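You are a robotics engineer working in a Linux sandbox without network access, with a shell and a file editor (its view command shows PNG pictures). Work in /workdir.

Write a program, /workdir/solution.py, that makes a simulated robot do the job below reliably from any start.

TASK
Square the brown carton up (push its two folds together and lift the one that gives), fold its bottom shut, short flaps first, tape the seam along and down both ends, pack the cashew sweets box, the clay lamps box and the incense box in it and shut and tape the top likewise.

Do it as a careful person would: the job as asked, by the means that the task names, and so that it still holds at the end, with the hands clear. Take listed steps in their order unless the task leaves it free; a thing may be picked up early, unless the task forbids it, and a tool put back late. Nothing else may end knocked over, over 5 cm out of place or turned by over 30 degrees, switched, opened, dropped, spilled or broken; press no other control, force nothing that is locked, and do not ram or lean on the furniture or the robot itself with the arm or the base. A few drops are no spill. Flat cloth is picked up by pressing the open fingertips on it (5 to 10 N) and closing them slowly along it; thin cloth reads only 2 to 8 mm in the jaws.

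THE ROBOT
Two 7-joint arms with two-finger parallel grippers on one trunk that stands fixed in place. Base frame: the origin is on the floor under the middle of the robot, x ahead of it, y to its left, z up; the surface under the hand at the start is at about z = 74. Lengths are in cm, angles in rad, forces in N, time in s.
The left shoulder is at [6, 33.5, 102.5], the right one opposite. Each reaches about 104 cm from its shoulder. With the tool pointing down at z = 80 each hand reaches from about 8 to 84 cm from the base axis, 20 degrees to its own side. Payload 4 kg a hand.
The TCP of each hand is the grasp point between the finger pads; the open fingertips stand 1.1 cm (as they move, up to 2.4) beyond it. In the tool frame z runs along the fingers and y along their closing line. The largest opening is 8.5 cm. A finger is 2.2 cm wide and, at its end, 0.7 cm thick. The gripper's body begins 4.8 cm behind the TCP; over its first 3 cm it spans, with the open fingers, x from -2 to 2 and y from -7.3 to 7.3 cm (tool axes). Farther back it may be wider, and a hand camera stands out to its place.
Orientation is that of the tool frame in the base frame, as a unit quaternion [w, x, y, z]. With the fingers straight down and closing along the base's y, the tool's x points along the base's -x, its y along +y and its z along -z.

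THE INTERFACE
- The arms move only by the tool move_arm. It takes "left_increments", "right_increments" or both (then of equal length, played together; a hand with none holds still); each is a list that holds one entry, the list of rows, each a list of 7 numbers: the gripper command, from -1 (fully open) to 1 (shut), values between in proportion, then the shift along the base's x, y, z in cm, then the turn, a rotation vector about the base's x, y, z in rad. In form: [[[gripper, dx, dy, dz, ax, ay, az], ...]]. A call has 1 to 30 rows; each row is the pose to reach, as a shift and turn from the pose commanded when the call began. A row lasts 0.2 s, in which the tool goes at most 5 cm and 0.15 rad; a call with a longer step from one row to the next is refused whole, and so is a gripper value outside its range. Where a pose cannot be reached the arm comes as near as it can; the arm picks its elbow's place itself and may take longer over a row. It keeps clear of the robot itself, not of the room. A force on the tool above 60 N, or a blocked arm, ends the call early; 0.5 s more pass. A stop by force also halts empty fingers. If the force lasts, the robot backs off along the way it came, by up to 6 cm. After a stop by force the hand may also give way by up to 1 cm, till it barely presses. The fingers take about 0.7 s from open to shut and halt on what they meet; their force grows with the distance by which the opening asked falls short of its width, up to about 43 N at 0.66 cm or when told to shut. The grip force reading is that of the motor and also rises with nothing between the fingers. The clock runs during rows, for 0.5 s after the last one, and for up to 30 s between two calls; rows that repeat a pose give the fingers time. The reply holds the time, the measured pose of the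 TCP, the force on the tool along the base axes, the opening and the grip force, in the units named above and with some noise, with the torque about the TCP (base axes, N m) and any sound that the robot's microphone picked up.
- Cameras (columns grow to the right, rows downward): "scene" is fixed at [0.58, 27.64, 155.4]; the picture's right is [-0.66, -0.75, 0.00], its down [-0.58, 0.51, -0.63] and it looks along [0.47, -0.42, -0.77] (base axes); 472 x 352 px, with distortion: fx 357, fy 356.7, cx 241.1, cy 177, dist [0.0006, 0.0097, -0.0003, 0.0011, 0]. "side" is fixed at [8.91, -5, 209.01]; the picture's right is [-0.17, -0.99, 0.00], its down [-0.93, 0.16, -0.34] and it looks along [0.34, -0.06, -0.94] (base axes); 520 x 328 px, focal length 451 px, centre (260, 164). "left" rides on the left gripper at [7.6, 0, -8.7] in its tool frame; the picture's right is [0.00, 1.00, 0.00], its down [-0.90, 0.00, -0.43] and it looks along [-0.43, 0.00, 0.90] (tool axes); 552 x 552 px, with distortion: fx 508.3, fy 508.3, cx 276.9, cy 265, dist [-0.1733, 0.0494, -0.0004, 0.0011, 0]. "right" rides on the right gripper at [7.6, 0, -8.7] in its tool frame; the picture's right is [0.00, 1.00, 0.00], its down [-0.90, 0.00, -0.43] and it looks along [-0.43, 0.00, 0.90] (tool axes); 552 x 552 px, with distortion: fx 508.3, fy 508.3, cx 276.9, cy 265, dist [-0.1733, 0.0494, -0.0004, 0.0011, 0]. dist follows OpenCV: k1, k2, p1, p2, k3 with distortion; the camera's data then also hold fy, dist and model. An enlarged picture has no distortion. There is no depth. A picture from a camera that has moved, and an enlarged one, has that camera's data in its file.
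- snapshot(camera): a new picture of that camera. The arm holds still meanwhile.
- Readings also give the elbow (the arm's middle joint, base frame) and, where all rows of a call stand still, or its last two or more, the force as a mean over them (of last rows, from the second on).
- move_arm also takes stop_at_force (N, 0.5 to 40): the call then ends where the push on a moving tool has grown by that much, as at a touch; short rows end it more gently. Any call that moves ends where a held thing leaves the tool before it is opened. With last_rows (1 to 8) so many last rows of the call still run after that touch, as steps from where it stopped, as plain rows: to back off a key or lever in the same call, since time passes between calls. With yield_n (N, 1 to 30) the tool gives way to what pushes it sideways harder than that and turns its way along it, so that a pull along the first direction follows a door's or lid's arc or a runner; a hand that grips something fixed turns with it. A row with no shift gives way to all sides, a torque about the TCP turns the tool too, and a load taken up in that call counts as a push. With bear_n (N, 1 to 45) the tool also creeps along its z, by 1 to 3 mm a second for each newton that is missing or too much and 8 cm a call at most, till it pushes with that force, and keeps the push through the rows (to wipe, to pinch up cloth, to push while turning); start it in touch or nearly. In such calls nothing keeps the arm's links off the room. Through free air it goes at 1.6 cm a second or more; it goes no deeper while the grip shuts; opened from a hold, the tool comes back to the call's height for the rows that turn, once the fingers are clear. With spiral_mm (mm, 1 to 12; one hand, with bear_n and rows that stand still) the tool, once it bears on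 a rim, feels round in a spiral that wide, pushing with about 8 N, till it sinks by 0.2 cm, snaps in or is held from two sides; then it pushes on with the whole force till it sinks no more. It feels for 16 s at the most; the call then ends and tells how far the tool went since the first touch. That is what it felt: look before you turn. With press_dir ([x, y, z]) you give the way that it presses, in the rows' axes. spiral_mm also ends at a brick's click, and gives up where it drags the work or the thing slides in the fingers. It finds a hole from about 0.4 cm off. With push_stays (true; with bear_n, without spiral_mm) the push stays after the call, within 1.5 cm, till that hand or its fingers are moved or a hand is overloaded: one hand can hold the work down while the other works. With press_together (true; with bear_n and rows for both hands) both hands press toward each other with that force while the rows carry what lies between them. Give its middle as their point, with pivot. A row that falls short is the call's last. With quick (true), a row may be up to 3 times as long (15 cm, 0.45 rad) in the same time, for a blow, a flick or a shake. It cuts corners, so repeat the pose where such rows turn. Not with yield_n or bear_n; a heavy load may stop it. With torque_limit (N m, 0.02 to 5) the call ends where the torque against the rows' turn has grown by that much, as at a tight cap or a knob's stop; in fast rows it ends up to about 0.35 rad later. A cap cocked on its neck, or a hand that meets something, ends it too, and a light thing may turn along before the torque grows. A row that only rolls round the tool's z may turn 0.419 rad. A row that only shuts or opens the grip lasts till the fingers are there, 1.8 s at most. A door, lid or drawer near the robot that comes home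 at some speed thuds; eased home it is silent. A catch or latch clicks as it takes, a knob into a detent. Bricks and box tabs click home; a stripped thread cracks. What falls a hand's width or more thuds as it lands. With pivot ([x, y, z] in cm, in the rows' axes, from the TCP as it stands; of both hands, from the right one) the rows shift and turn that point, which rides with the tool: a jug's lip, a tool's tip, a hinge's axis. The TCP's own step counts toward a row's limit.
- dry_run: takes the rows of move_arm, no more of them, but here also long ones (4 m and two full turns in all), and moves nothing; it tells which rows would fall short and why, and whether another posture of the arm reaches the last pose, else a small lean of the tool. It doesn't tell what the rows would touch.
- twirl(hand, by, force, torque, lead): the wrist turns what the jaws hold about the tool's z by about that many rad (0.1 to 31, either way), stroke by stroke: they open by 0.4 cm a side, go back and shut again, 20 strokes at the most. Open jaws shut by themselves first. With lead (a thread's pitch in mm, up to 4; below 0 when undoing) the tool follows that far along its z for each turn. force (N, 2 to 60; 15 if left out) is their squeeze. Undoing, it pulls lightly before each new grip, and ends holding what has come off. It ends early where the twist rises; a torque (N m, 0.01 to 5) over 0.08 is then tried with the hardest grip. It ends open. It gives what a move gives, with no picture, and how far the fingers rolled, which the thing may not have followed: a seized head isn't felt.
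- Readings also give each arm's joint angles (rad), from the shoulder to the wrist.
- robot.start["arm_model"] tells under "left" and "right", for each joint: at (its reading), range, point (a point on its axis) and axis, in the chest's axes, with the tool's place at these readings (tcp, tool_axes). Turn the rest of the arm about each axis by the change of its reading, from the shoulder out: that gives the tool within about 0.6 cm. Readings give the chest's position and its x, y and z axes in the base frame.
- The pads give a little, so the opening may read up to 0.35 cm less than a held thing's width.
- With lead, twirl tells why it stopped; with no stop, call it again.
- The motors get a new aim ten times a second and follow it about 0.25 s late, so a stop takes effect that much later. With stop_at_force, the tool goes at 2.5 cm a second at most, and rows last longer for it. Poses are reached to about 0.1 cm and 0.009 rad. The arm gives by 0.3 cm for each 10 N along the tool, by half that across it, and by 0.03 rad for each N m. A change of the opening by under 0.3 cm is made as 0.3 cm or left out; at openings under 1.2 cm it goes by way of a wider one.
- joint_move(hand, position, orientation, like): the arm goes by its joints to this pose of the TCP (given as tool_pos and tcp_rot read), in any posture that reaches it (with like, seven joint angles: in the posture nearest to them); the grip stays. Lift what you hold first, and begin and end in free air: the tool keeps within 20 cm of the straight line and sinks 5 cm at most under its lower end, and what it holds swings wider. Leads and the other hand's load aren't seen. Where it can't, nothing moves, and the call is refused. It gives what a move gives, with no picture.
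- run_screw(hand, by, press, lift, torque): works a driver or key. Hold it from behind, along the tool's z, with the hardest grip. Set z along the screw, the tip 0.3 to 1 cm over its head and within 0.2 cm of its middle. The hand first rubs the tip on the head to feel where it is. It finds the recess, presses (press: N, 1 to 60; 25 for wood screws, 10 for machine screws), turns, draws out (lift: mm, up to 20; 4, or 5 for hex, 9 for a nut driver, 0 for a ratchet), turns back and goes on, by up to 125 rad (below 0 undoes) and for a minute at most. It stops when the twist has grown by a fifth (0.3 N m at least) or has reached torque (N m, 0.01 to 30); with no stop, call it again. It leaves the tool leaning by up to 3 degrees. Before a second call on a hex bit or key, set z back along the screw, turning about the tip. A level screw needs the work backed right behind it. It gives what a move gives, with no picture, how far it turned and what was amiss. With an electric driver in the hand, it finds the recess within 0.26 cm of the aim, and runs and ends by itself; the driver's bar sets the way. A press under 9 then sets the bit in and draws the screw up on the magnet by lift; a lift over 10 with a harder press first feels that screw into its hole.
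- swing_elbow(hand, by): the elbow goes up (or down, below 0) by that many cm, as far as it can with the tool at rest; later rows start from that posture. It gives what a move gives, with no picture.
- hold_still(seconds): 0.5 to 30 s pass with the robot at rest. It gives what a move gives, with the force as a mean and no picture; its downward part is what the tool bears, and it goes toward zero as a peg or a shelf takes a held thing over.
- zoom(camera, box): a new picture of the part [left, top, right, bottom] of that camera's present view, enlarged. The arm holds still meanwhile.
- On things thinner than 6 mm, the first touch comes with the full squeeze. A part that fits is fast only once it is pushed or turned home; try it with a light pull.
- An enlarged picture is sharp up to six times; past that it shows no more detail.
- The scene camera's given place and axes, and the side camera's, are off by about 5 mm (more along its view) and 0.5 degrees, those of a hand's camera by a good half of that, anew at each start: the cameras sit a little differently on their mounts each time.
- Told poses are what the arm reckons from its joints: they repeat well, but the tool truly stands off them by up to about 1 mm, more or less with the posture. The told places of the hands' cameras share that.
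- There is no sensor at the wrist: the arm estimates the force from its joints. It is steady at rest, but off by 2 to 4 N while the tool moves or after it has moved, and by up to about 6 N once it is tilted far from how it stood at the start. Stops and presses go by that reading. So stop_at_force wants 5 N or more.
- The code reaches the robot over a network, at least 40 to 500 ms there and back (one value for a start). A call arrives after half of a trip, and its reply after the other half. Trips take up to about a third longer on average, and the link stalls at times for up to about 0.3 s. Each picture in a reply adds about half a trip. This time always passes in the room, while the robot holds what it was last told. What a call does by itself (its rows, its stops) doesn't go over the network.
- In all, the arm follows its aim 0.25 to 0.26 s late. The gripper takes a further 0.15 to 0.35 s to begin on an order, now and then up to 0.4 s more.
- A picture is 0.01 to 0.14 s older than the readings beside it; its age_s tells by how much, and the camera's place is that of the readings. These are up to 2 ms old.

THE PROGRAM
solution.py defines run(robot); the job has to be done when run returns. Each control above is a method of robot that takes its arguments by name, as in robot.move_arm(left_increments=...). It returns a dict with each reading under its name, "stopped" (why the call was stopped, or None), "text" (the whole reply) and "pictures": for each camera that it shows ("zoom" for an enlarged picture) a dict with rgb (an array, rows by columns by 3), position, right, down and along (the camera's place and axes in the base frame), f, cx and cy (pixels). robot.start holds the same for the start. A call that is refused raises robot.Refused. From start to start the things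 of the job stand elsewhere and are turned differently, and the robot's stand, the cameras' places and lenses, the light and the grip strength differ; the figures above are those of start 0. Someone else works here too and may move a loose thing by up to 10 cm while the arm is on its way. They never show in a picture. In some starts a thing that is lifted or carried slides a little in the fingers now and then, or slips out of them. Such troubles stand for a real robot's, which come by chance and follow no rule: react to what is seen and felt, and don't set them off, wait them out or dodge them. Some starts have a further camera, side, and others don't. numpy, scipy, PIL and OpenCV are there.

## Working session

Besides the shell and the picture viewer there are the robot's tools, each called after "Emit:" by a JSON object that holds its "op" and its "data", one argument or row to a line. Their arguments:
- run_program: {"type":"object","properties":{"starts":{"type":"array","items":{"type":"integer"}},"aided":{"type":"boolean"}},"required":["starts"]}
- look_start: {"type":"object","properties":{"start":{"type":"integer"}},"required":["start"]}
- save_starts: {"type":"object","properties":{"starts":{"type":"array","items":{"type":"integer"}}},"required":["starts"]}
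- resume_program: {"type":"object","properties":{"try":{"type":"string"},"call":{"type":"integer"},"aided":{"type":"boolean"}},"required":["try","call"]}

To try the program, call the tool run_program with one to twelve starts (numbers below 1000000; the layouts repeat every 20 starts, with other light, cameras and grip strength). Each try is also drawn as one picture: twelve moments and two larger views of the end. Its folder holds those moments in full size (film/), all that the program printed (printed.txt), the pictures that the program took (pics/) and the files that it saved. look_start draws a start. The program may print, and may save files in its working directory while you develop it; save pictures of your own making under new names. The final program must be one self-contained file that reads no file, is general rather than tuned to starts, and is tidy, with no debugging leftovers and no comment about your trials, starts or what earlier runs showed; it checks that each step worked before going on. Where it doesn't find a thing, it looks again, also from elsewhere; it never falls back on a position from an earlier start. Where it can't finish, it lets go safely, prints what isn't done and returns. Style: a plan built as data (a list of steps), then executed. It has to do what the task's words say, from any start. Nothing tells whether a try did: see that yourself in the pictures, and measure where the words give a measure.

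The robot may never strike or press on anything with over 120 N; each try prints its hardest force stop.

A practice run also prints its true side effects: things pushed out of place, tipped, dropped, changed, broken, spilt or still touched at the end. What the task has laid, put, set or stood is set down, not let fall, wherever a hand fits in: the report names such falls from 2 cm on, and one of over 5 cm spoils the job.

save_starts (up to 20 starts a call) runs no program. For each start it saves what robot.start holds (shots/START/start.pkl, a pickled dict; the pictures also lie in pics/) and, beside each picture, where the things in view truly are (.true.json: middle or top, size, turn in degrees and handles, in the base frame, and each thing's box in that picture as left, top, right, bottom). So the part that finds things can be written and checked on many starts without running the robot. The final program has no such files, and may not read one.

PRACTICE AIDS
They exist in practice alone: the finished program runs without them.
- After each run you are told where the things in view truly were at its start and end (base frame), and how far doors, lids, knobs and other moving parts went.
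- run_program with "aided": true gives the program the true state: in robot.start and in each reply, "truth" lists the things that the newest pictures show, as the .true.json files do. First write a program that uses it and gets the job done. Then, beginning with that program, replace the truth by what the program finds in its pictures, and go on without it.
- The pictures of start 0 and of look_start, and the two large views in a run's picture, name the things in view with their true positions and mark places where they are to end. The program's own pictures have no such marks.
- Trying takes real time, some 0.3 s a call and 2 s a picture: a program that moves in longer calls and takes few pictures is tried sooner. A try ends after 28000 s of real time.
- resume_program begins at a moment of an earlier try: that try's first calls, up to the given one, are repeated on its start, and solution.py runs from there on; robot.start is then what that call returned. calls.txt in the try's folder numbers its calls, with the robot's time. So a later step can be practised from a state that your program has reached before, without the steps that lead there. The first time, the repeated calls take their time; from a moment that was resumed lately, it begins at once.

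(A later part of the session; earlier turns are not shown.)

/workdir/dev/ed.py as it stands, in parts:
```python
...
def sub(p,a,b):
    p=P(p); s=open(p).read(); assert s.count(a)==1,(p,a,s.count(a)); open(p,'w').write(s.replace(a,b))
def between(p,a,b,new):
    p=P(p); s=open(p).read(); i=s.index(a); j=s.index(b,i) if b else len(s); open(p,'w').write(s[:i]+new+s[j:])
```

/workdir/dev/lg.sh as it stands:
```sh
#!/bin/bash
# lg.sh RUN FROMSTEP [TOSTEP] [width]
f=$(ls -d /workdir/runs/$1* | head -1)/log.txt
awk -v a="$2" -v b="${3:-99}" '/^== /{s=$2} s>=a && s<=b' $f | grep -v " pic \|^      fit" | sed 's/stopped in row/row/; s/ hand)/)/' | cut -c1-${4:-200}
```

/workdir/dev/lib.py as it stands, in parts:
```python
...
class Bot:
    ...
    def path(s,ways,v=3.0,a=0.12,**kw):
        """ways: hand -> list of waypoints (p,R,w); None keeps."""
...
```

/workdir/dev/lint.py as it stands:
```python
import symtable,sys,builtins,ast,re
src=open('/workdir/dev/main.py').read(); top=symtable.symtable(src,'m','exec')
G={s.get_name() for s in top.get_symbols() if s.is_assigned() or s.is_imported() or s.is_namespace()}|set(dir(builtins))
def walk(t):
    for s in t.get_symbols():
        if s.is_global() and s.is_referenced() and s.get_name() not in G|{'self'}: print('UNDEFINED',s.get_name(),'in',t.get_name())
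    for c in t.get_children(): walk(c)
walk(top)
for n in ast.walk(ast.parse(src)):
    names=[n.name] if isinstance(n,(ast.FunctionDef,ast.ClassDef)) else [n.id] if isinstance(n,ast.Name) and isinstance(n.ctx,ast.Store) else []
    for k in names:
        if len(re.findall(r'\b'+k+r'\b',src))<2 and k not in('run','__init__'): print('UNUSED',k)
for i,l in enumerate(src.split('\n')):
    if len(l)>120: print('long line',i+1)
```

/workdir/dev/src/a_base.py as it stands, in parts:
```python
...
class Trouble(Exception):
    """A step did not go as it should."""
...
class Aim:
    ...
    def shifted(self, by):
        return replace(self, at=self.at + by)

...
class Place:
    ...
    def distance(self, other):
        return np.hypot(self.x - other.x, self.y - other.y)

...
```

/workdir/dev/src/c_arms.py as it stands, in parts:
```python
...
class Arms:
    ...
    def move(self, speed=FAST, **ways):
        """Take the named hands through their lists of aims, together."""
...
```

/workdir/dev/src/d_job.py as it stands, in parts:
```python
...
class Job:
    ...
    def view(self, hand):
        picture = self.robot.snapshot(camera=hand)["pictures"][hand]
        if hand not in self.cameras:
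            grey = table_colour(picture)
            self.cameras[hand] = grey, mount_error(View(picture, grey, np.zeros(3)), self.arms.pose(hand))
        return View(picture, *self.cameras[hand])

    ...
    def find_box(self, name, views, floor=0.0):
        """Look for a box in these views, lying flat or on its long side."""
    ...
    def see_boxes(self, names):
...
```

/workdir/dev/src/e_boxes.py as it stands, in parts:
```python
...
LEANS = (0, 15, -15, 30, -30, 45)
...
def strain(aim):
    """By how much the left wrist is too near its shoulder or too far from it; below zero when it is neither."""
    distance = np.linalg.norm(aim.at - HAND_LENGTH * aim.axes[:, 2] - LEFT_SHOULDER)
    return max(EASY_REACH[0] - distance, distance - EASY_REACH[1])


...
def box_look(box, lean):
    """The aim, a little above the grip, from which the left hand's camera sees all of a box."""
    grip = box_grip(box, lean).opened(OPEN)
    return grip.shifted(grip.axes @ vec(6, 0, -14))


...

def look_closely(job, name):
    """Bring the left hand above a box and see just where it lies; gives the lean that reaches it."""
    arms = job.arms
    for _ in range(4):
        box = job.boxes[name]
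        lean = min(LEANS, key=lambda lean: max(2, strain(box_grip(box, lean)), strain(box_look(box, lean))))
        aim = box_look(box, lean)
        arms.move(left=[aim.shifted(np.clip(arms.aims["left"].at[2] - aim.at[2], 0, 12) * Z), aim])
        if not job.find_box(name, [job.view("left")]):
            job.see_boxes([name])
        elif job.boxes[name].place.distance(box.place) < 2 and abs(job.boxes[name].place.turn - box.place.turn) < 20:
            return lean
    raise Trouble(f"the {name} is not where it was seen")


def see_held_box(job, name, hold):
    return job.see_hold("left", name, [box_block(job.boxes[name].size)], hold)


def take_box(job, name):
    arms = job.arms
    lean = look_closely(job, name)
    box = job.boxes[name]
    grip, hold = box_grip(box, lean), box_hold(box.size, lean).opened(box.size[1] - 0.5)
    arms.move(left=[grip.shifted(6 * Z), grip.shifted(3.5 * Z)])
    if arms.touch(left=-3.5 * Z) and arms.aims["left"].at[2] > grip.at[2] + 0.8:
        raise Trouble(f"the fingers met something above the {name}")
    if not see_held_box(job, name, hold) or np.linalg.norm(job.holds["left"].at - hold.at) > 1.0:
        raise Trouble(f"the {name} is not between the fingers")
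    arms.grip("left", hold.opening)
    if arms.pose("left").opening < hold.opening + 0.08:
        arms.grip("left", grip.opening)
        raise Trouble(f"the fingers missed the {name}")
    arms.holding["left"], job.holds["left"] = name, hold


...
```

```bash
cd /workdir/dev && cat src/f_carton.py src/g_tape.py src/h_plan.py
```

```text
# ---------------------------------------------------------------- the carton

SQUEEZE, PINCH = 18.0, 0.4
OVERFOLD = 131.0      # the walls spring back to square from about here


def flat_site(job):
    return Place(job.site.x, job.site.y + END - FOLD)


def lay_straight(job):
    """Slide the flat carton to the work site under two fingertips."""
    arms = job.arms
    job.see_flat_carton()
    start = job.carton
    goal = replace(flat_site(job), turn=start.turn - np.clip(start.turn, -90, 90))
    spot = 10 * rot(Z, -(start.turn + goal.turn) / 2) @ Y

    def on(place, side, height):
        return Place(*place.world(side * spot)[:2]).aim(height * Z, rot(X, -side * 15) @ DOWN)

    arms.move_both(FAST, lambda side: [on(start, side, 10), on(start, side, 2.2)])
    for hand in SIDES:
        if not arms.touch(**{hand: -2.5 * Z}):
            raise Trouble("the fingertips do not meet the flat carton")
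    heights = {side: arms.pose(hand).tip[2] - TABLE - 7 / DOWN_STIFFNESS for hand, side in SIDES.items()}
    arms.move_both(STEADY / 2, lambda side: [on(place, side, heights[side])
                                             for place in [start, start] + start.way_to(goal) + [goal]])
    arms.move_both(STEADY, lambda side: [on(goal, side, 6)])
    job.carton = goal


def lies_straight(job):
    job.see_flat_carton()
    return job.carton.distance(flat_site(job)) < 1.8 and abs(job.carton.turn) < 4


def square_up(job):
    """Push the two folds together, lift the right one and swing it over past square."""
    arms, flat = job.arms, job.carton
    leftward = flat.axes[:, 1]
    arms.move_both(FAST, lambda side: [flat.aim(vec(0, side * (FOLD + 1.7), height), DOWN) for height in (12, 1.8)])
    for hand in SIDES:
        if not arms.touch(**{hand: -2.6 * Z}) or arms.pose(hand).tip[2] > TABLE + 0.3:
            raise Trouble("the fingertips do not reach the table beside the folds")
    arms.shift(SLOW, left=-0.2 * Z, right=0.3 * Z + leftward)
    for _ in range(6):
        missing = SQUEEZE + arms.force("right") @ leftward
        if missing < 3:
            break
        arms.shift(CREEP, right=missing / SIDE_STIFFNESS * leftward)
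    else:
        raise Trouble("the folds are not between the hands")
    holds = {hand: (flat.local(arms.pose(hand).tip), flat.local(arms.aims[hand].tip)) for hand in SIDES}

    def eased(hand, angle, preload):
        measured, aimed = holds[hand]
        return aimed + np.interp(angle, [24, 40], [0, 1]) * (measured + preload - aimed)

    def pushing(angle):
        """The right fingers lean out at first, since the fold gives to a push on its lower edge."""
        preload = vec(0, np.interp(angle, [90, 115], [0.45, 0.15]), np.interp(angle, [50, 100], [-0.1, -0.45]))
        swing = END_WALL * (rot(X, -angle) - rot(X, -2)) @ -Y
        lean, contact = rot(X, np.interp(angle, [5, 16, 24, 50], [0, 30, 30, 0])), vec(0, 0.7, 0.4)
        return flat.aim(eased("right", angle, preload) + swing + contact - lean @ contact, lean @ DOWN)

    def stopping(angle, away=np.zeros(3)):
        share = np.interp(angle, [32, 76], [0, 1])
        lean = rot(Z, -share * np.interp(flat.x, [38, 48], [25, 0])) @ rot(X, -50 * share)
        return flat.aim(eased("left", angle, -0.35 * Y) + 0.6 * share * Z + away, lean @ DOWN)

    def swing_up(speed, angles):
        arms.move(speed, left=[stopping(angle) for angle in angles], right=[pushing(angle) for angle in angles])

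    swing_up(SLOW, sweep(2, 40, 1.5))
    if not 1 < -arms.force("right") @ leftward < SQUEEZE + 3:
        raise Trouble("the right fold does not give")
    swing_up(STEADY, sweep(40, 100, 4))
    arms.move(left=[stopping(70, 3 * Y + Z), stopping(50, 9 * Y + 10 * Z), stopping(35, 14 * Y + 22 * Z)])
    arms.move(STEADY, right=[pushing(angle) for angle in sweep(100, OVERFOLD, 3)])
    arms.wait(8)
    arms.move(STEADY, right=[pushing(angle).shifted(np.interp(angle, [110, OVERFOLD], [0.8, 0]) * Z)
                             for angle in sweep(OVERFOLD, 70, 4)])
    arms.shift(FAST, right=8 * Z - 3 * leftward)
    job.carton = Place(*flat.world((FOLD - END) * Y)[:2], flat.turn)


def is_square(job):
    job.see_carton((TUBE, UNFOLDED))
    return abs(job.skew) < 8


def clamp(job, hold, leftward):
    """Bring both hands in on two opposite walls; hold(side, gap) gives their aims. Gives the gap reached."""
    arms, gap = job.arms, -0.5
    for _ in range(3):
        arms.move_both(SLOW, lambda side: [hold(side, gap)])
        if abs(arms.squeeze(leftward) - 10) < 3:
            return gap
        gap -= (10 - arms.squeeze(leftward)) / SIDE_STIFFNESS
    raise Trouble("the carton is not between the hands")


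def tumble(job, posture, way):
    """Hold the carton by its short walls and roll it a quarter turn, away from the robot or toward it."""
    arms, start = job.arms, job.carton
    back = np.interp(start.x, [38, 51], [-15, -50])
    first = back if way > 0 else back + 90
    offset = 1.3 * X if posture == UPRIGHT else np.zeros(3)

    def hold(side, gap, height=job.posture.waist, angle=0.0, pitch=None):
        share, pitch = angle / 90, pitch or first + way * angle
        place = Place(*((1 - share) * vec(start.x, start.y, start.turn) + share * vec(job.site.x, job.site.y, 0)))
        tip = rot(Y, way * angle) @ offset + vec(0, side * (END + 0.7 + gap), height)
        return place.aim(tip, rot(Y, pitch) @ outward(side, 55), 4.0)

    arms.move_both(FAST, lambda side: [hold(side, 6, 26, 0, 10), hold(side, 2)])
    gap = clamp(job, hold, start.axes[:, 1])
    high = np.hypot(TUBE.depth, TUBE.waist) + 1.2
    arms.move_both(STEADY, lambda side: [hold(side, gap, high, angle) for angle in [0, *sweep(0, 90, 6)]]
                   + [hold(side, gap, posture.waist + 1.0, 90)])
    arms.touch(5.0, left=-1.8 * Z, right=-1.8 * Z)
    arms.shift(SLOW, left=2 * Y, right=-2 * Y)
    arms.move_both(FAST, lambda side: [hold(side, 6, 26, 90, 10)])
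    job.carton = job.site


def rests(job, state):
    job.see_carton(state)
    return (job.posture, job.flaps) == state and job.carton.distance(job.site) < 6 and abs(job.carton.turn) < 12


def press_down(job, aim, force):
    """Bring the left fingertips down on the carton's top and bear on it."""
    arms = job.arms
    arms.move(SLOW, left=[aim.shifted(-0.3 * Z)])
    for _ in range(6):
        missing = force - arms.force("left")[2]
        if abs(missing) < 4:
            return
        arms.shift(CREEP, left=-missing / DOWN_STIFFNESS * Z)
    raise Trouble("the left hand finds no top to bear on")


def fold_flaps(job):
    """Fold both short flaps, keep them down with the left hand, then fold and crease the long ones."""
    arms, carton = job.arms, job.carton

    def on_flap(out, fold, radius, off):
        along, face = flap_axes(out, fold)
        return job.posture.waist * Z + hinge(out) + radius * along + off * face

    def straddling(fold, radius=6.0, away=np.zeros(3)):
        tip = on_flap(Y, fold, radius, 0.3) + vec(-1.5, -OPEN / 2, 0) + away
        return carton.aim(tip, rot(Y, -13) @ DOWN, OPEN)

    def pushing(side, out, fold, away=np.zeros(3)):
        axes = outward(side, 32)
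        off = CARD / 2 + abs(flap_axes(out, fold)[1] @ axes[:, :2]) @ (0.95, 0.7)
        tip = on_flap(out, fold, 6.5, off) + (3.5 * side - 5.5) * Y if out[0] else on_flap(out, fold, 5.5, off)
        return carton.aim(tip + away, axes)

    def pinching(fold, opening, back=0.0):
        """A push on one long flap alone would shift the carton, so the first is turned by its edge."""
        axes = rot(Y, -fold) @ outward(-1, 72)
        return carton.aim(on_flap(X, fold, 5.4, 0) - (END - 3.4) * Y - back * axes[:, 2], axes, opening)

    edge = END - OPEN / 2
    arms.move(left=[straddling(0, away=3 * Y + 8 * Z), straddling(0, away=2 * Y)],
              right=[pushing(-1, -Y, 0, 8 * Z - 5 * Y), pushing(-1, -Y, 0, -2 * Y)])
    folds = [0, *sweep(0, 88, 7)]
    arms.move(STEADY, left=[straddling(fold) for fold in folds] + [straddling(88), straddling(88, edge)],
              right=[pushing(-1, -Y, fold) for fold in folds + [100]])
    arms.move(SLOW, left=[straddling(95, edge)])
    arms.move(right=[pushing(-1, -Y, 100, 6 * Z - 9 * Y), pinching(0, 4, 7), pinching(0, 4)])
    arms.grip("right", PINCH)
    arms.move(STEADY, right=[pinching(fold, PINCH) for fold in sweep(0, 68, 4)])
    arms.move(STEADY, left=[straddling(95, edge, vec(-1.5, 0, 6))])
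    arms.move(left=[straddling(95, edge, vec(-2, 0, 12)), pushing(1, -X, 0, 6 * Z - 2 * X), pushing(1, -X, 0, -2 * X)])
    arms.move(STEADY, left=[pushing(1, -X, fold) for fold in [0, *sweep(0, 88, 6)]])
    press_down(job, pushing(1, -X, 90), 14)
    arms.move(STEADY, right=[pinching(fold, 2) for fold in sweep(68, 35)] + [pinching(35, 2, 6)])
    arms.move(right=[pushing(-1, X, 20, vec(2, -6, 2)), pushing(-1, X, 20, X)])
    arms.move(STEADY, right=[pushing(-1, X, fold) for fold in sweep(20, 92, 6)])
    arms.wait(4)
    arms.move_both(STEADY, lambda side: [pushing(side, -side * X, fold) for fold in sweep(90, 30, 10)]
                   + [pushing(side, -side * X, 30, 5 * Z + side * 3 * Y)])


def flaps_are_folded(job):
    job.see_carton((job.posture, TENTED))
    return min(job.folds) > 30


def swivel(job, to_tape):
    """Hold the carton by its long walls and turn it to the taping site, or back to the work site."""
    arms, start = job.arms, job.carton
    goal = job.tape_site if to_tape else job.site

    def hold(side, gap, lift=0.0, place=start):
        tip = vec(-side * (FLANK + 1.15 + gap), 0, job.posture.waist + 1.0 + lift)
        return place.aim(tip, rot(Y, -side * 12) @ rot(X, -side * 20) @ DOWN, 6.0)

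    arms.move_both(FAST, lambda side: [hold(side, 2.5, 14), hold(side, 2)])
    gap = clamp(job, hold, -start.axes[:, 0])
    arms.move_both(STEADY, lambda side: [hold(side, gap, 0.9, place) for place in [start] + start.way_to(goal)])
    arms.move_both(SLOW, lambda side: [hold(side, gap, 0, goal)] * 2 + [hold(side, 2, 0, goal)])
    arms.move_both(FAST, lambda side: [hold(side, 2.5, 14, goal)])
    job.carton = goal


def is_ready_to_tape(job):
    return flaps_are_folded(job) and job.carton.distance(job.tape_site) < 3 \
        and abs(job.carton.turn - job.tape_site.turn) < 8


# ---------------------------------------------------------------- the tape

GUN_HOLD = Aim(GUN_GRIP, rot(Y, -45) @ DOWN, SHUT)    # the right hand in the gun's frame
HANDLE_WIDTH = 2.2
TAPE_DOWN = 4.7                     # how far down each end the roller goes
WALL_PRESS, TOP_PRESS = 1.3, 0.6    # how far the roller is aimed into the card
TAPE_CONTRAST = 0.22
UP_TILT, DOWN_TILT = 10, 52         # of the handle, going up the first end and down the second


def gun_look(place):
    return above(Place(*place.world(vec(3, -1, 0))[:2], place.turn), 38)


def rolling(job, roller, tilt, place=None):
    """The aim that has the gun's roller at a point of the carton's frame, its handle tilted ahead."""
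    hold, axes = job.holds["right"], rot(X, tilt) @ np.column_stack([-Z, Y, X])
    return (place or job.carton).holding(Aim(roller + axes @ (hold.at - GUN_ROLLER), axes @ hold.axes, SHUT))


def gun_ready(job):
    site = job.tape_site
    return rolling(job, 12 * Z, 15, Place(site.x + 2, site.y - 27, -90))


def see_held_gun(job):
    return job.see_hold("right", "tape gun", [GUN_HUB], job.holds["right"])


def grasp_gun(job):
    arms = job.arms
    for _ in range(4):
        expected = job.gun
        if not job.find_gun(job.views_from(right=gun_look(expected))):
            job.see_gun()
        elif job.gun.distance(expected) < 2:
            break
    else:
        raise Trouble("the tape gun is not where it was seen")
    grip, job.holds["right"] = job.gun.holding(GUN_HOLD).opened(5.5), GUN_HOLD
    arms.move(right=[grip.shifted(12 * Z), grip.shifted(5.5 * Z)])
    if arms.touch(8.0, right=-5.5 * Z) and arms.aims["right"].at[2] > grip.at[2] + 0.5:
        raise Trouble("the fingers met something above the tape gun's handle")
    arms.grip("right", SHUT)
    if abs(arms.pose("right").opening - HANDLE_WIDTH) > 0.6 or not see_held_gun(job) or not sits_well(job):
        arms.grip("right", grip.opening)
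        raise Trouble("the tape gun's handle is not between the fingers")
    arms.holding["right"], job.gun_home = "tape gun", job.gun_home or job.gun
    arms.shift(SLOW, right=2 * Z)
    arms.move(right=[aim.opened(SHUT) for aim in (grip.shifted(12 * Z), gun_look(job.gun))])


def sits_well(job):
    hold = job.holds["right"]
    return abs(lean_of(hold) - lean_of(GUN_HOLD)) < 9 and np.linalg.norm(hold.at - GUN_HOLD.at) < 1.5


def take_gun(job):
    if job.arms.holding["right"] and not holds_gun(job):
        return_gun(job)
    if not job.arms.holding["right"]:
        grasp_gun(job)
    job.arms.travel(right=gun_ready(job))


def holds_gun(job):
    return bool(job.arms.holding["right"]) and see_held_gun(job) and sits_well(job)


def return_gun(job):
    arms = job.arms
    if not arms.holding["right"]:
        grasp_gun(job)
    arms.travel(right=gun_look(job.gun_home).opened(SHUT))
    see_held_gun(job)
    home = job.gun_home.holding(job.holds["right"])
    arms.move(right=[home.shifted(12 * Z), home.shifted(3 * Z)])
    set_down(job, "right", 3.6, 5.5)
    job.gun = job.gun_home
    arms.move(right=[home.opened(5.5).shifted(12 * Z), gun_look(job.gun)])


def gun_is_back(job):
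    if job.arms.holding["right"]:
        return False
    if not job.find_gun(job.views_from(right=gun_look(job.gun_home))):
        job.see_gun()
    if job.gun.distance(job.gun_home) < 3 and abs(wrapped(job.gun.turn - job.gun_home.turn)) < 15:
        job.gun_home = None
    return job.gun_home is None


def tape_seam(job):
    """With the left hand holding the flaps shut, roll tape up one end, along the seam and down the other."""
    arms = job.arms
    job.see_carton()
    harder = 1.25 ** job.tape_passes[job.posture]
    wall_press, top_press = harder * WALL_PRESS, harder * TOP_PRESS
    job.tape_passes[job.posture] += 1
    carton, top = job.carton, job.posture.top
    wall, over, low = END + CARD / 2 + ROLLER_RADIUS, top + ROLLER_RADIUS, top - TAPE_DOWN

    def roll(speed, tilt, *points):
        """Take the roller through points (y, z); gives where it then is."""
        tilts = np.broadcast_to(tilt, len(points))
        arms.move(speed, right=[rolling(job, vec(0, *point), tilt) for point, tilt in zip(points, tilts)])
        hand, hold = arms.pose("right"), job.holds["right"]
        return carton.local(hand.at + hand.axes @ hold.axes.T @ (GUN_ROLLER - hold.at))[1:]

    def astride(height, turn):
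        return carton.aim(vec(0, -5, top + height), rot(Z, turn) @ rot(Y, -30) @ DOWN, OPEN)

    near_flap = carton.aim(vec(-6.3, 0, top + 0.3), rot(Z, -28) @ rot(Y, -46) @ DOWN, 6.5)
    arms.move(left=[astride(12, 65), astride(6.5, 65)])
    press_down(job, astride(0.1, 40), 26)

    arms.move(right=[rolling(job, vec(14, 2, top + 4), 30), rolling(job, vec(0, wall + 2.5, top + 3), 25),
                     rolling(job, vec(0, wall + 2.5, low), UP_TILT)])
    if not holds_gun(job):
        raise Trouble("the tape gun has turned in the fingers")
    first, _ = roll(SLOW, UP_TILT, (wall - 0.8, low))
    _, level = roll(CREEP, UP_TILT, (first - wall_press, low), (first - wall_press, over - top_press - 0.2),
                    (first - 3, over - top_press)) - (0, top_press)
    roll(CREEP, UP_TILT, (first - 3, level), (3.5, level))

    arms.shift(SLOW, left=2.5 * Z)
    arms.move(left=[carton.aim(vec(-5, -9, top + 4), rot(Y, -12) @ DOWN, 6.5),
                    near_flap.shifted(carton.axes @ vec(-2, -5, 4)), near_flap.shifted(2 * Z)])
    press_down(job, near_flap, 26)

    second = first - 2 * wall
    along = sweep(3.5, second + 1.2, 0.35)
    roll(2 * CREEP, np.interp(-along, [-3.5, 10], [UP_TILT, DOWN_TILT]), *[(y, level) for y in along])
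    second, _ = roll(CREEP, DOWN_TILT, (second - 0.6, level), (second - 0.6, top - 1.4), (second + 1.0, top - 1.4))
    roll(CREEP, DOWN_TILT, (second + wall_press, top - 1.1), (second + wall_press, low))
    snaps = arms.sounds.count("snap")
    for tilt in sweep(DOWN_TILT - 4, 24, 4):
        if arms.sounds.count("snap") == snaps:
            roll(SLOW, tilt, (second + 0.5, low + 0.4))
    roll(STEADY, 40, (second - 4, low + 1), (second - 4, top))
    arms.shift(SLOW, left=2.5 * Z)
    arms.move(left=[near_flap.shifted(12 * Z)], right=[gun_ready(job)])


def tape_contrast(job, view, ys, zs):
    """How much the card's colour in the seam's plane differs from that to both sides, at each y and z."""
    def colour(xs):
        points = job.carton.world(block(xs, ys, zs)).reshape(len(xs), -1, 3)
        return np.log(np.median(sample(view.rgb, view.pixels(points)), axis=0) + 0.02)

    across = np.linspace(-1.2, 1.2, 13)
    return abs(colour(across) - (colour(across - 4.6) + colour(across + 4.6)) / 2).sum(1)


def seam_is_taped(job):
    views = job.see_carton((job.posture, CLOSED))
    contrast = tape_contrast(job, views[0], np.arange(-11, 12, 2), [job.posture.top])
    return min(job.folds[2:]) > 65 and contrast.min() > TAPE_CONTRAST


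def see_tape_ends(job):
    carton, top = job.carton, job.posture.top
    views = job.views_from(**{hand: looking(carton.world(vec(3, side * (END + 21), top + 22)),
                                            carton.world(vec(0, side * END, top))) for hand, side in SIDES.items()})
    job.tape_ends = [tape_contrast(job, view, [side * (END + CARD / 2)], top - vec(1.0, 2.6, 4.2))
                     for view, side in zip(views, SIDES.values())]


def ends_are_taped(job):
    return np.min(job.tape_ends) > TAPE_CONTRAST


# ---------------------------------------------------------------- the plan

@dataclass(frozen=True)
class Step:
    name: str
    act: Callable
    worked: Callable
    tries: int = 3
    back: int = 0    # how many steps to go back when the tries are used up


def shutting(end, posture):
    return [
        Step(f"fold the {end} flaps, short ones first", fold_flaps, flaps_are_folded),
        Step(f"turn the {end} seam to the tape gun", partial(swivel, to_tape=True), is_ready_to_tape),
        Step(f"take the tape gun for the {end}", take_gun, holds_gun),
        Step(f"tape the {end} seam", tape_seam, seam_is_taped, tries=1, back=1),
        Step(f"put the tape gun back after the {end}", return_gun, gun_is_back),
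        Step(f"turn the taped {end} straight", partial(swivel, to_tape=False),
             partial(rests, state=(posture, CLOSED))),
        Step(f"check the ends of the {end} tape", see_tape_ends, ends_are_taped, tries=1, back=5),
    ]


def tumbling(name, posture, way):
    return Step(name, partial(tumble, posture=posture, way=way), partial(rests, state=(posture, UNFOLDED)))


def packing(name, slot):
    return Step(f"pack the {name}", partial(pack, name=name, slot=slot), partial(is_packed, name=name), tries=5)


MOST_SETBACKS = 2
PLAN = [
    Step("find the things", survey, lambda job: job.tape_site is not None),
    Step("clear the work site", clear_site, site_is_clear, tries=6),
    Step("lay the flat carton straight", lay_straight, lies_straight, tries=4),
    Step("square the carton up", square_up, is_square, tries=1, back=1),
    tumbling("stand it bottom up", BOTTOM_UP, 1),
    *shutting("bottom", BOTTOM_UP),
    tumbling("lay it on its side", ON_ITS_SIDE, -1),
    tumbling("stand it upright", UPRIGHT, -1),
    packing("cashew sweets box", -4.2),
    Step("slide it aside", partial(slide_aside, name="cashew sweets box"), partial(is_aside, name="cashew sweets box")),
    packing("clay lamps box", 4.6),
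    packing("incense box", -1.8),
    *shutting("top", UPRIGHT),
]


def back_off(job):
    """Draw both hands up, clear of the work, and put a held box back where it lay."""
    arms = job.arms
    arms.move(STEADY, **{hand: [aim.shifted(max(0, TABLE + (44 if arms.holding[hand] == "tape gun" else 30)
                                                - aim.at[2]) * Z)] for hand, aim in arms.aims.items()})
    if arms.holding["left"]:
        put_box(job, job.boxes[arms.holding["left"]].place)


def attempt(job, step, action):
    """Run an action; gives its result and whether it went without trouble."""
    try:
        return action(job), True
    except (Trouble, job.robot.Refused) as trouble:
        print(f"{step.name}: {trouble}")
        return False, False


def carry_out(job, step):
    for _ in range(step.tries):
        if not attempt(job, step, step.act)[1]:
            attempt(job, step, back_off)
        if attempt(job, step, step.worked)[0]:
            return True
    return False


def give_up(job, steps):
    if job.arms.holding["right"]:
        attempt(job, steps[0], return_gun)
    attempt(job, steps[0], back_off)
    print("Not done: " + "; ".join(step.name for step in steps))


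def run(robot):
    job, number, setbacks = Job(robot), 0, Counter()
    while number < len(PLAN):
        step = PLAN[number]
        if carry_out(job, step):
            number += 1
        elif step.back and setbacks[number] < MOST_SETBACKS:
            setbacks[number] += 1
            number -= step.back
        else:
            give_up(job, PLAN[number:])
            return
    print("The carton is packed and taped.")
```

```bash
cd /workdir/dev && cat mock.py wrap.py go.sh lq.sh
```

```text
import sys,pickle,json,glob
sys.path.insert(0,'/workdir/dev')
exec(open('/workdir/dev/main.py').read())
np.set_printoptions(precision=2,suppress=True,linewidth=200)
GUNS={5:(38.9,-60.6),8:(58.9,-60.6),9:(48.9,-60.6),10:(58.9,-65.6),13:(48.9,-50.6),17:(53.9,-45.6)}
def things(s):
    T={}
    for f in glob.glob(f'/workdir/shots/{s}/pics/*.true.json'):
        for t in json.load(open(f))['things']: T[t['name']]=t
    if 'red tape gun' not in T: T['red tape gun']={'centre':[*GUNS[s],0],'yaw':10}
    return T
LIM=np.array([[-3.054,3.054],[-2.199,2.199],[-3.054,3.054],[0.035,2.53],[-3.054,3.054],[-2.042,2.042],[-3.054,3.054]])
HAND=np.array([(0,0,1.5,1.2),(0,4.5,-4,2.2),(0,-4.5,-4,2.2),(0,0,-9,4.5),(7.6,0,-9.8,2.8),(0,0,-14,4.3),(0,0,-20,4.3),(0,0,-26,4.5)])
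class Mock:
    class Refused(Exception): pass
    def __init__(s,n):
        s.start=pickle.load(open(f'/workdir/shots/{n}/start.pkl','rb'))
        s.ch={h:Chain(s.start['arm_model'][h],s.start['chest position']) for h in SIDES}
        s.q={h:vec(*s.start[h+'_joint angles']) for h in SIDES}
        a=Arms(s); s.cmd=dict(a.aims); s.t=0; s.stat={}; s.lastbad={}; s.nsw=0
    def rec(s,k,v):
        f=sys._getframe(1)
        while f.f_code.co_name in ('rec','watch','move_arm','swing_elbow','_play','move','move_both','shift','grip','touch','_rows_with_elbow_up','views_from','roll','travel','<genexpr>','joint_move'): f=f.f_back
        key=(f'{f.f_code.co_name}:{f.f_lineno}',k)
        if v<0 and v<s.stat.get(key,0) and (key in s.stat or s.t-s.lastbad.get(k,-99)>6): s.stat[key]=v
        if v<0: s.lastbad[k]=s.t
    def balls(s,h):
        P,_,R=s.ch[h].posture(s.q[h]); t=np.linspace(0,1,7)[:,None]
        return np.vstack([np.c_[P[1]+t*(P[3]-P[1]),[6]*7][2:],np.c_[P[3]+t*(P[5]-P[3]),[5.5]*7],np.c_[P[7]+HAND[:,:3]@R.T,HAND[:,3]]])
    def watch(s,hands):
        for h in hands:
            q=s.q[h]; H=h[0].upper()
            s.rec(H+'j6',2.02-abs(q[5])); s.rec(H+'j7',2.95-abs(q[6])); s.rec(H+'near',2.48-q[3]); s.rec(H+'far',q[3]-0.4)
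            s.rec(H+'j135',2.7-abs(q[[0,2,4]]).max()); s.rec(H+'flip',q[5]+0.55)
        L,R=s.balls('left'),s.balls('right')
        s.rec('arms',(np.linalg.norm(L[:,None,:3]-R[None,:,:3],axis=2)-L[:,3:]-R[:,3]).min()-1.5)
        s.rec('Rlow',R[4,2]-95); s.rec('wall',s.wall-(L[:,1]+L[:,3]).max())
        for H,B in (('L',L),('R',R)):
            s.rec(H+'trunk',(np.linalg.norm(np.maximum(abs(B[5:,:3]-(0,0,95))-(10,28,16),0),axis=1)-B[5:,3]).min()-2)
    def reading(s,stopped=None):
        r={'stopped':stopped,'text':''}
        for h in SIDES:
            a=s.cmd[h]; r.update({h+'_tool_pos':a.at,h+'_tcp_rot':np.roll(Rotation.from_matrix(a.axes).as_quat(),1),h+'_width':a.opening+0.5 if a.opening>1 else 2.2,h+'_joint angles':s.q[h],h+'_contact_force':[0,0,0]})
        return r
    def hold_still(s,seconds): s.t+=seconds; return s.reading()
    def swing_elbow(s,hand,by):
        c=s.ch[hand]; s.t+=1.5; s.nsw+=1
        for _ in range(150):
            q=s.q[hand]; P,A,_=c.posture(q); n=np.linalg.svd(np.hstack([np.cross(A,P[7]-P[:7])/30,A]).T)[2][-1]
            best=max([c.reaching(q+d*n,s.cmd[hand]) for d in (0,.04,-.04)],key=lambda q:c.posture(q)[0][3,2]-100*np.maximum(abs(q)-LIM[:,1],0).sum())
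            if abs(best-q).max()<5e-3: break
            s.q[hand]=best
        s.watch([hand]); return s.reading()
    def joint_move(s,hand,position,orientation,like):
        c=s.ch[hand]; s.t+=3; s.rec(hand[0].upper()+'JM',-1)
        aim=s.cmd[hand]=Aim(np.array(position),Rotation.from_quat(np.roll(orientation,-1)).as_matrix(),s.cmd[hand].opening)
        q=np.array(like); P,_,R=c.posture(q); tv=turn_between(R,aim.axes)
        for t in np.linspace(0,1,25): q=c.reaching(q+0.2*(like-q),Aim(P[7]+t*(aim.at-P[7]),Rotation.from_rotvec(t*tv).as_matrix()@R,0))
        s.q[hand]=c.reaching(q,aim); s.watch([hand]); return s.reading()
    def move_arm(s,stop_at_force=None,**kw):
        rows={h:kw[h+'_increments'][0] for h in SIDES if h+'_increments' in kw}; st=dict(s.cmd); s.t+=0.8
        for k in range(len(next(iter(rows.values())))):
            s.t+=0.2
            for h in rows:
                r=np.array(rows[h][k]); p=np.array(rows[h][k-1]) if k else np.zeros(7)
                assert np.linalg.norm(r[1:4]-p[1:4])<=5 and (Rotation.from_rotvec(r[4:])*Rotation.from_rotvec(p[4:]).inv()).magnitude()<=0.15
                s.cmd[h]=Aim(st[h].at+r[1:4],Rotation.from_rotvec(r[4:]).as_matrix()@st[h].axes,(1-r[0])*OPEN/2)
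                s.q[h]=s.ch[h].reaching(s.q[h],s.cmd[h])
            s.watch(rows)
        return s.reading('as much as was asked' if stop_at_force and stop_at_force!=8 else None)
def fake_force(self,hand):
    who=sys._getframe(1); L=who.f_locals
    if who.f_code.co_name=='press_down': return L['force']*Z
    if who.f_code.co_name in('square_up','swing_up'): return -17*Y
    return np.zeros(3)
Arms.force=fake_force; Arms.squeeze=lambda s,l:10
def simulate(n,last=99):
    T=things(n); R=Mock(n); g=T['red tape gun']['centre']; R.wall=g[1]+123
    class V: eye=vec(52,16,0)
    Job.view=lambda j,h:V
    def flat(j):
        next(j.carton_views())
        if j.carton is None:
            c=T['brown carton inside']; j.carton=Place(*Place(*c['top'][:2],c['yaw']).world([8.5,4.5,0])[:2],c['yaw']+90)
    def see(j,views,states):
        new=[s for s in states if s!=(j.posture,j.flaps)]
        if new: j.posture,j.flaps=new[0]
        j.skew,j.folds=0,j.flaps; return True
    def sh(j,hand,name,parts,hold): j.holds[hand]=hold; return True
    Job.see_hold=sh
    def fb(j,name,views,floor=0):
        if name not in j.boxes: j.boxes[name]=Box(Place(*T[name]['centre'][:2],wrapped(T[name]['yaw']+20,180)-20),BOXES[name])
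        if floor: j.boxes[name]=Box(Place(*j.carton.world({'ca':-8.5,'cl':4.6,'in':-1.8}[name[:2]]*Y)[:2],j.carton.turn),BOXES[name])
        return True
    def fg(j,views): j.gun=Place(*g[:2],10); return True
    Job.see_flat_carton,Job.find_carton,Job.find_box,Job.find_gun=flat,see,fb,fg
    G=globals(); G['first_edge']=lambda v,start,out,length: min(length,g[1]+105-start[1]) if out[1] else 21; G['see_gun_grip']=lambda j:None; G['tape_contrast']=lambda *a:np.ones(3)
    job=Job(R); notes=[]
    for k,step in enumerate(PLAN[:last+1]):
        for _ in range(step.tries):
            if k==1: before=dict(job.boxes)
            step.act(job); job.tape_laid=True
            if k==1: notes+=[f"{n[:2]}>{b.place.x:.0f},{b.place.y:.0f},{b.place.turn:.0f}" for n,b in job.boxes.items() if b.place.distance(before[n].place)>0]
            if step.worked(job): break
        else: notes.append(f'FAIL{k}')
    return R.stat,f'{R.t:.0f}s sw{R.nsw} '+' '.join(notes)
if __name__=='__main__':
    from multiprocessing import Pool
    S=[int(a) for a in sys.argv[1:] if a.isdigit()] or range(20); out={}
    for n,(st,notes) in zip(S,Pool(2).map(simulate,S)):
        if '-v' in sys.argv or 'FAIL' in notes: print(n,notes)
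        for k,v in st.items(): out.setdefault(k,[]).append((v,n))
    by={}
    for (w,k),l in out.items(): by.setdefault(w,[]).append(f'{k}{min(l)[0]:.2f}@{min(l)[1]}x{len(l)}')
    for w in sorted(by,key=lambda w:int(w.split(':')[1])): print(w,' '.join(by[w]))


# ================================================================ development wrapper
import pickle, glob, traceback, sys
np.set_printoptions(precision=2, suppress=True, linewidth=250)
_log = None
def LOG(*a):
    global _log
    _log = _log or open('log.txt', 'w')
    print(*a, file=_log, flush=True)

def _ab(n): return ''.join(w[0] for w in n.replace('brown carton ', '').split())
def _v(a): return '(' + ','.join(f'{x:.1f}' for x in a) + ')'
def _i(a): return '(' + ','.join(f'{x:.0f}' for x in a) + ')'

class Proxy:
    def __init__(s, robot, n):
        s.robot, s.n, s.start, s.Refused, s.truth, s.seen = robot, n, robot.start, robot.Refused, {}, []
        s.job = None; s.rel = {}; s.note(robot.start); s.clock = 0; s.film = False
    def note(s, r):
        s.seen = [t['name'] for t in r.get('truth', [])]
        for t in r.get('truth', []):
            n = t['name']; old = s.truth.get(n); s.truth[n] = t
            if s.job and (n in BOXES or 'gun' in n) and 'left_tool_pos' in r:
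                h = [h for h in SIDES if s.job.arms.holding[h] and s.job.arms.holding[h] in n]
                if h:
                    R = Rotation.from_quat(np.roll(r[h[0] + '_tcp_rot'], -1)).as_matrix()
                    rel = (np.array(t['centre']) - r[h[0] + '_tool_pos']) @ R
                    if n not in s.rel or np.linalg.norm(rel - s.rel[n]) > 0.35: LOG('   HELD', _ab(n), _v(rel), t.get('tilt')); s.rel[n] = rel
                else:
                    if n not in s.rel and old and np.linalg.norm(np.subtract(t['centre'], old['centre'])) > 0.5: LOG('   MOVED', _ab(n), _v(old['centre']), _v(t['centre']), t['yaw'], t.get('tilt'))
                    s.rel.pop(n, None)
    def state(s):
        T = s.truth
        out = ' '.join(f"{_ab(n)}={T[n]['now']:g}" for n in sorted(s.seen) if 'now' in T[n] and abs(T[n]['now']) > 1 and 'back wall' not in n and 'right wall' not in n)
        if 'brown carton' in s.seen:
            c = T['brown carton']; out += f" C{_v(c['centre'])}{c['yaw']:g},{c['tilt']:g}"
        return out
    def __getattr__(s, name):
        def call(**kw):
            f = sys._getframe(1); who = []
            while f:
                if f.f_code.co_name not in ('_play', 'move', 'move_both', 'shift', 'grip', 'call', 'touch', '<listcomp>', '<lambda>'):
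                    who.append(f'{f.f_code.co_name}:{f.f_lineno}')
                f = f.f_back
            who = who[0].replace('_rows_with_elbow_up', 'elbow')
            try:
                r = getattr(s.robot, name)(**kw)
            except s.Refused as e:
                LOG('   REFUSED', name, who, e); raise
            s.n += 1; s.note(r)
            if 'left_tool_pos' in r:
                s.clock = r['clock']
                hs = [h for h in SIDES if h + '_increments' in kw or kw.get('hand') == h or np.linalg.norm(r[h + '_contact_force']) > 6]
                line = ' '.join(f"{h[0].upper()}{_v(r[h+'_tool_pos'])}F{_i(r[h+'_contact_force'])}w{r[h+'_width']:.1f}" for h in hs)
                warn = f" e{_i(r[kw['hand']+'_elbow'])}" if name == 'swing_elbow' else ''
                for h in SIDES:
                    q = r[h + '_joint angles']
                    if abs(q[5]) > 1.97 or abs(q[6]) > 2.9 or q[3] < 0.35 or q[3] > 2.45 or abs(r[h+'_elbow'][1]) > 52: warn += f" ?{h[0]}q{_v(q)}e{_i(r[h+'_elbow'])}"
                std = ('stops so far', 'hardest press', 'clock', 'left_', 'right_', 'chest', 'left joints allow', 'right joints allow')
                ex = [l.replace('the force on the tool changed by as much as was asked', 'TOUCH').split('; the commanded')[0] for l in r['text'].split('\n') if l and not l.startswith(std) and not (name == 'swing_elbow' and 'out of reach' in l)]
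                LOG(f"{s.n} {r['clock']:.0f}s {who} {line} | {s.state()}{warn}", *(['!', *ex] if ex else []))
                if s.film and name == 'move_arm': s.shot()
            elif who.split(':')[0] != 'shot':
                LOG(f"{s.n} pic {kw.get('camera')}")
            return r
        return call
    def shot(s):
        s.snapshot(camera='scene')

def _watch(name, report):
    plain = getattr(Job, name)
    def watched(job, *a, **k):
        r = plain(job, *a, **k)
        try: LOG('   seen', name, report(job, job.robot.truth, r, *a))
        except KeyError: pass
        return r
    setattr(Job, name, watched)

def _p(p): return f'({p.x:.1f},{p.y:.1f},{p.turn:.1f})'
def _err(p, t, per=360): return '' if t is None else f" err({p.x-t['centre'][0]:.2f},{p.y-t['centre'][1]:.2f},{wrapped(p.turn-t['yaw'],per):.1f})"
def _flat(T):
    c = T.get('brown carton')
    return c and {'centre': Place(*c['centre'][:2], c['yaw']).world([8.5, 0, 0]), 'yaw': c['yaw'] + 90}
_watch('see_flat_carton', lambda j, T, r: _p(j.carton) + _err(j.carton, _flat(T)))
_watch('see_hold', lambda j, T, r, h, *a: f'{r} {_v(j.holds[h].at)} {lean_of(j.holds[h]):.1f}')
_watch('find_carton', lambda j, T, r, *a: f'{r} {_p(j.carton)} skew {j.skew:.1f} folds {_i(j.folds)}')
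_watch('find_box', lambda j, T, r, n, *a: f'{n} {r} ' + (_p(j.boxes[n].place) + str(j.boxes[n].size) + _err(j.boxes[n].place, T.get(n), 180) if r else ''))
_watch('find_gun', lambda j, T, r, *a: f'{r} ' + (_p(j.gun) + _err(j.gun, T.get('red tape gun')) if r else ''))
_best_fit = best_fit
_fits = []
def best_fit(views, name, shape, guesses, spread):
    values, match = _best_fit(views, name, shape, guesses, spread)
    LOG('      fit', name, None if values is None else _v(values), f'{match:.2f}')
    if values is not None and (name in ('carton', 'tape gun') or len(values) == 4) or match < 0.55:
        ims = []
        for v in views:
            im = (v.rgb * 120).clip(0, 255).astype(np.uint8).copy()
            im[cv2.morphologyEx(v.masks[name], cv2.MORPH_GRADIENT, np.ones((2, 2))) > 0] = (255, 0, 255)
            if values is not None:
                parts = shape(values)
                for p in v.outline(parts)[0] @ v.pixels(np.vstack(parts)): cv2.circle(im, tuple(p.round().astype(int)), 1, (0, 255, 0), -1)
            ims.append(im)
        cv2.imwrite(f'fit_{_fits[0].n:03d}_{_ab(name)}{100*match:.0f}.jpg', np.hstack(ims)[..., ::-1])
    return values, match

_tc = tape_contrast
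def tape_contrast(*a):
    r = _tc(*a); LOG('   seen tape', r); return r
_moves = []
_plain_play = Arms._play
def _play(self, rows, **o):
    q0 = {h: self.joints(h) for h in rows[0]}
    n = _plain_play(self, rows, **o)
    for h in rows[0]:
        d = self.pose(h).at - self.aims[h].at
        if not o and np.linalg.norm(d) > 0.45 + np.linalg.norm(self.force(h)) / 12: LOG('   OFF', h, _v(d))
    if not o:
        _moves.extend((h, q0[h], [(r[h].at, r[h].axes) for r in rows], self.joints(h)) for h in q0)
        pickle.dump(_moves, open('moves.pkl', 'wb'))
    return n
Arms._play = _play

def run(robot):
    first, state, n = 0, None, 0
    if RESUME:
        first, state, n = pickle.load(open(glob.glob(f'/workdir/runs/{RESUME[0]}*/state_{RESUME[1]:03d}.pkl')[0], 'rb'))
    robot = Proxy(robot, n); _fits.append(robot)
    if 'arm_model' not in robot.start:
        first0 = pickle.load(open('/workdir/shots/0/start.pkl', 'rb'))
        robot.start = {**robot.hold_still(seconds=0.5), 'arm_model': first0['arm_model']}
    job = robot.job = Job(robot)
    kinds = {c.__name__: c for c in (Aim, Place, Posture, Box)}
    def pack_(o):
        if type(o) in kinds.values(): return ('@', type(o).__name__, {k: pack_(v) for k, v in o.__dict__.items()})
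        return {k: pack_(v) for k, v in o.items()} if isinstance(o, dict) else o
    def unpack_(o):
        if isinstance(o, tuple) and len(o) == 3 and isinstance(o[0], str) and o[0] == '@': return kinds[o[1]](**unpack_(o[2]))
        return {k: unpack_(v) for k, v in o.items()} if isinstance(o, dict) else o
    if state:
        job.__dict__.update(unpack_(state[0])); job.arms.__dict__.update(unpack_(state[1]))
    if HOOK: HOOK(job)
    number, setbacks = first - 1, Counter()
    while True:
        number += 1
        if number > min(LAST, len(PLAN) - 1): break
        step = PLAN[number]
        LOG(f'== {number} {step.name}')
        robot.film = number in FILM
        try:
            ok = carry_out(job, step)
        except Exception:
            print(traceback.format_exc()[-900:]); ok = False
        if not ok and step.back and setbacks[number] < MOST_SETBACKS and not TRIES:
            print(f'SETBACK at step {number}'); setbacks[number] += 1; number -= step.back + 1; continue
        if not ok:
            robot.shot()
            print(f'FAILED step {number} {step.name} at call {robot.n}, {robot.clock} s'); return
        pickle.dump((number + 1, (pack_({k: v for k, v in job.__dict__.items() if k not in ('robot', 'arms')}),
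                                  pack_({k: v for k, v in job.arms.__dict__.items() if k not in ('robot', 'reading', 'chains')})), robot.n),
                    open(f'state_{robot.n:03d}.pkl', 'wb'))
        LOG(f'   done {number} at call {robot.n}')
    print(f'done to step {min(LAST, len(PLAN) - 1)}, call {robot.n}, {robot.clock} s')

RESUME, LAST, FILM, HOOK, TRIES = None, 99, (), None, None
#!/bin/bash
# usage: go.sh "python settings" [extra files]
cd /workdir; cat dev/src/[a-h]_*.py > dev/main.py
S="$1"; shift
{ cat dev/main.py dev/wrap.py "$@"; echo "$S"; echo "if TRIES: PLAN = [replace(s, tries=TRIES) for s in PLAN]"; } > solution.py; python3 -m py_compile solution.py
python3 dev/lint.py
#!/bin/bash
# short log: no flap angles, no joint lists
/workdir/dev/lg.sh $1 $2 ${3:-99} 400 | sed 's/[a-z][bt]f=[-0-9.]* //g; s/lw=[0-9.]* //; s/?\([lr]\)q([^)]*)e([^)]*)/?\1/g; s/heard: //' | cut -c1-${4:-170}
```

```bash
cd /workdir/dev && python3 - <<'E'
import sys; sys.path.insert(0,'/workdir/dev')
from ed import *
between('e','def look_closely(job, name):','def see_held_box', '''def easiest_lean(aim_for, box):
    return min(LEANS, key=lambda lean: max(2, strain(aim_for(box, lean))))


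def look_closely(job, name):
    """Bring the left hand above a box and see just where it lies."""
    arms = job.arms
    for _ in range(4):
        box = job.boxes[name]
        aim = box_look(box, easiest_lean(box_look, box))
        arms.move(left=[aim.shifted(np.clip(arms.aims["left"].at[2] - aim.at[2], 0, 12) * Z), aim])
        if not job.find_box(name, [job.view("left")]):
            job.see_boxes([name])
        elif job.boxes[name].place.distance(box.place) < 2 and abs(job.boxes[name].place.turn - box.place.turn) < 20:
            return job.boxes[name]
    raise Trouble(f"the {name} is not where it was seen")


''')
sub('e','''    lean = look_closely(job, name)
    box = job.boxes[name]
''','''    box = look_closely(job, name)
    lean = easiest_lean(box_grip, box)
''')
E
cat ed.py; ./go.sh ""; grep -n "def see_held_box" -B3 -A22 src/e_boxes.py | head -40; time python3 mock.py -v
```

```text
D='/workdir/dev/src/'
import glob
def P(p): return glob.glob(D+p+'_*.py')[0] if len(p)==1 else p
def sub(p,a,b):
    p=P(p); s=open(p).read(); assert s.count(a)==1,(p,a,s.count(a)); open(p,'w').write(s.replace(a,b))
def between(p,a,b,new):
    p=P(p); s=open(p).read(); i=s.index(a); j=s.index(b,i) if b else len(s); open(p,'w').write(s[:i]+new+s[j:])
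70-    raise Trouble(f"the {name} is not where it was seen")
71-
72-
73:def see_held_box(job, name, hold):
74-    return job.see_hold("left", name, [box_block(job.boxes[name].size)], hold)
75-
76-
77-def take_box(job, name):
78-    arms = job.arms
79-    box = look_closely(job, name)
80-    lean = easiest_lean(box_grip, box)
81-    grip, hold = box_grip(box, lean), box_hold(box.size, lean).opened(box.size[1] - 0.5)
82-    arms.move(left=[grip.shifted(6 * Z), grip.shifted(3.5 * Z)])
83-    if arms.touch(left=-3.5 * Z) and arms.aims["left"].at[2] > grip.at[2] + 0.8:
84-        raise Trouble(f"the fingers met something above the {name}")
85-    if not see_held_box(job, name, hold) or np.linalg.norm(job.holds["left"].at - hold.at) > 1.0:
86-        raise Trouble(f"the {name} is not between the fingers")
87-    arms.grip("left", hold.opening)
88-    if arms.pose("left").opening < hold.opening + 0.08:
89-        arms.grip("left", grip.opening)
90-        raise Trouble(f"the fingers missed the {name}")
91-    arms.holding["left"], job.holds["left"] = name, hold
92-
93-
94-def set_down(job, hand, drop, opening):
95-    """Lower what a hand holds till it stands, and let go of it."""
0 647s sw15 ca>41,22,0 cl>55,25,-90 in>65,19,-90
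1 641s sw10 ca>44,26,0 cl>44,37,0 in>63,19,-90
2 647s sw15 ca>42,22,0 cl>60,22,0 in>69,31,0
3 649s sw14 ca>44,31,0 cl>57,25,-90 in>66,19,-90
4 655s sw14 ca>42,25,-90 cl>52,25,-90 in>67,19,-90
5 648s sw13 ca>43,28,0 cl>67,18,-90 in>58,19,-90
6 651s sw16 ca>42,25,0 cl>44,36,0 in>63,19,-90
7 636s sw10 ca>44,40,0 cl>44,25,-90 in>59,20,0
8 643s sw14 ca>47,32,0 cl>48,22,0 in>68,20,0
9 645s sw13 ca>61,31,0 cl>47,25,-90 in>62,20,0
10 644s sw12 ca>47,22,0 cl>65,30,0 in>69,20,0
11 645s sw12 ca>44,31,0 cl>66,18,-90 in>51,20,0
12 629s sw13 cl>44,49,0 in>65,26,-90
13 640s sw12 ca>40,41,-90 cl>50,27,-90 in>65,23,0
14 651s sw13 ca>43,31,0 cl>43,42,0 in>60,19,-90
15 626s sw12 ca>41,27,-90 cl>53,42,0
16 641s sw12 ca>42,22,0 cl>48,32,0 in>63,19,-90
17 643s sw13 ca>43,41,0 cl>54,31,0 in>67,26,-90
18 624s sw12 cl>60,24,0 in>69,33,0
19 647s sw11 ca>43,32,0 cl>42,22,0 in>58,19,-90
carton_views:629 LJM-1.00@0x14
see_boxes:697 LJM-1.00@2x1
survey:731 Rj7-0.10@2x1 Lj7-0.10@17x3
set_down:838 Rj7-0.14@2x5
put_box:851 Lflip-0.11@2x1
tumble:1059 Rj6-0.03@16x3
tumble:1062 Rj6-0.05@5x6
press_down:1078 Lflip-0.05@19x3 Ltrunk-0.01@19x1
fold_flaps:1114 arms-0.04@15x20
grasp_gun:1199 Rj7-0.33@12x6 Rnear-0.02@12x1
grasp_gun:1200 Rj7-0.32@14x8
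return_gun:1235 Rj7-0.46@12x11 Rnear-0.02@12x1
tape_seam:1275 Rj6-0.03@19x4 arms-0.29@19x1
tape_seam:1285 Lflip-0.10@12x11
tape_seam:1299 Lflip-0.11@12x14
real	0m43.369s
user	1m18.623s
sys	0m0.132s
```

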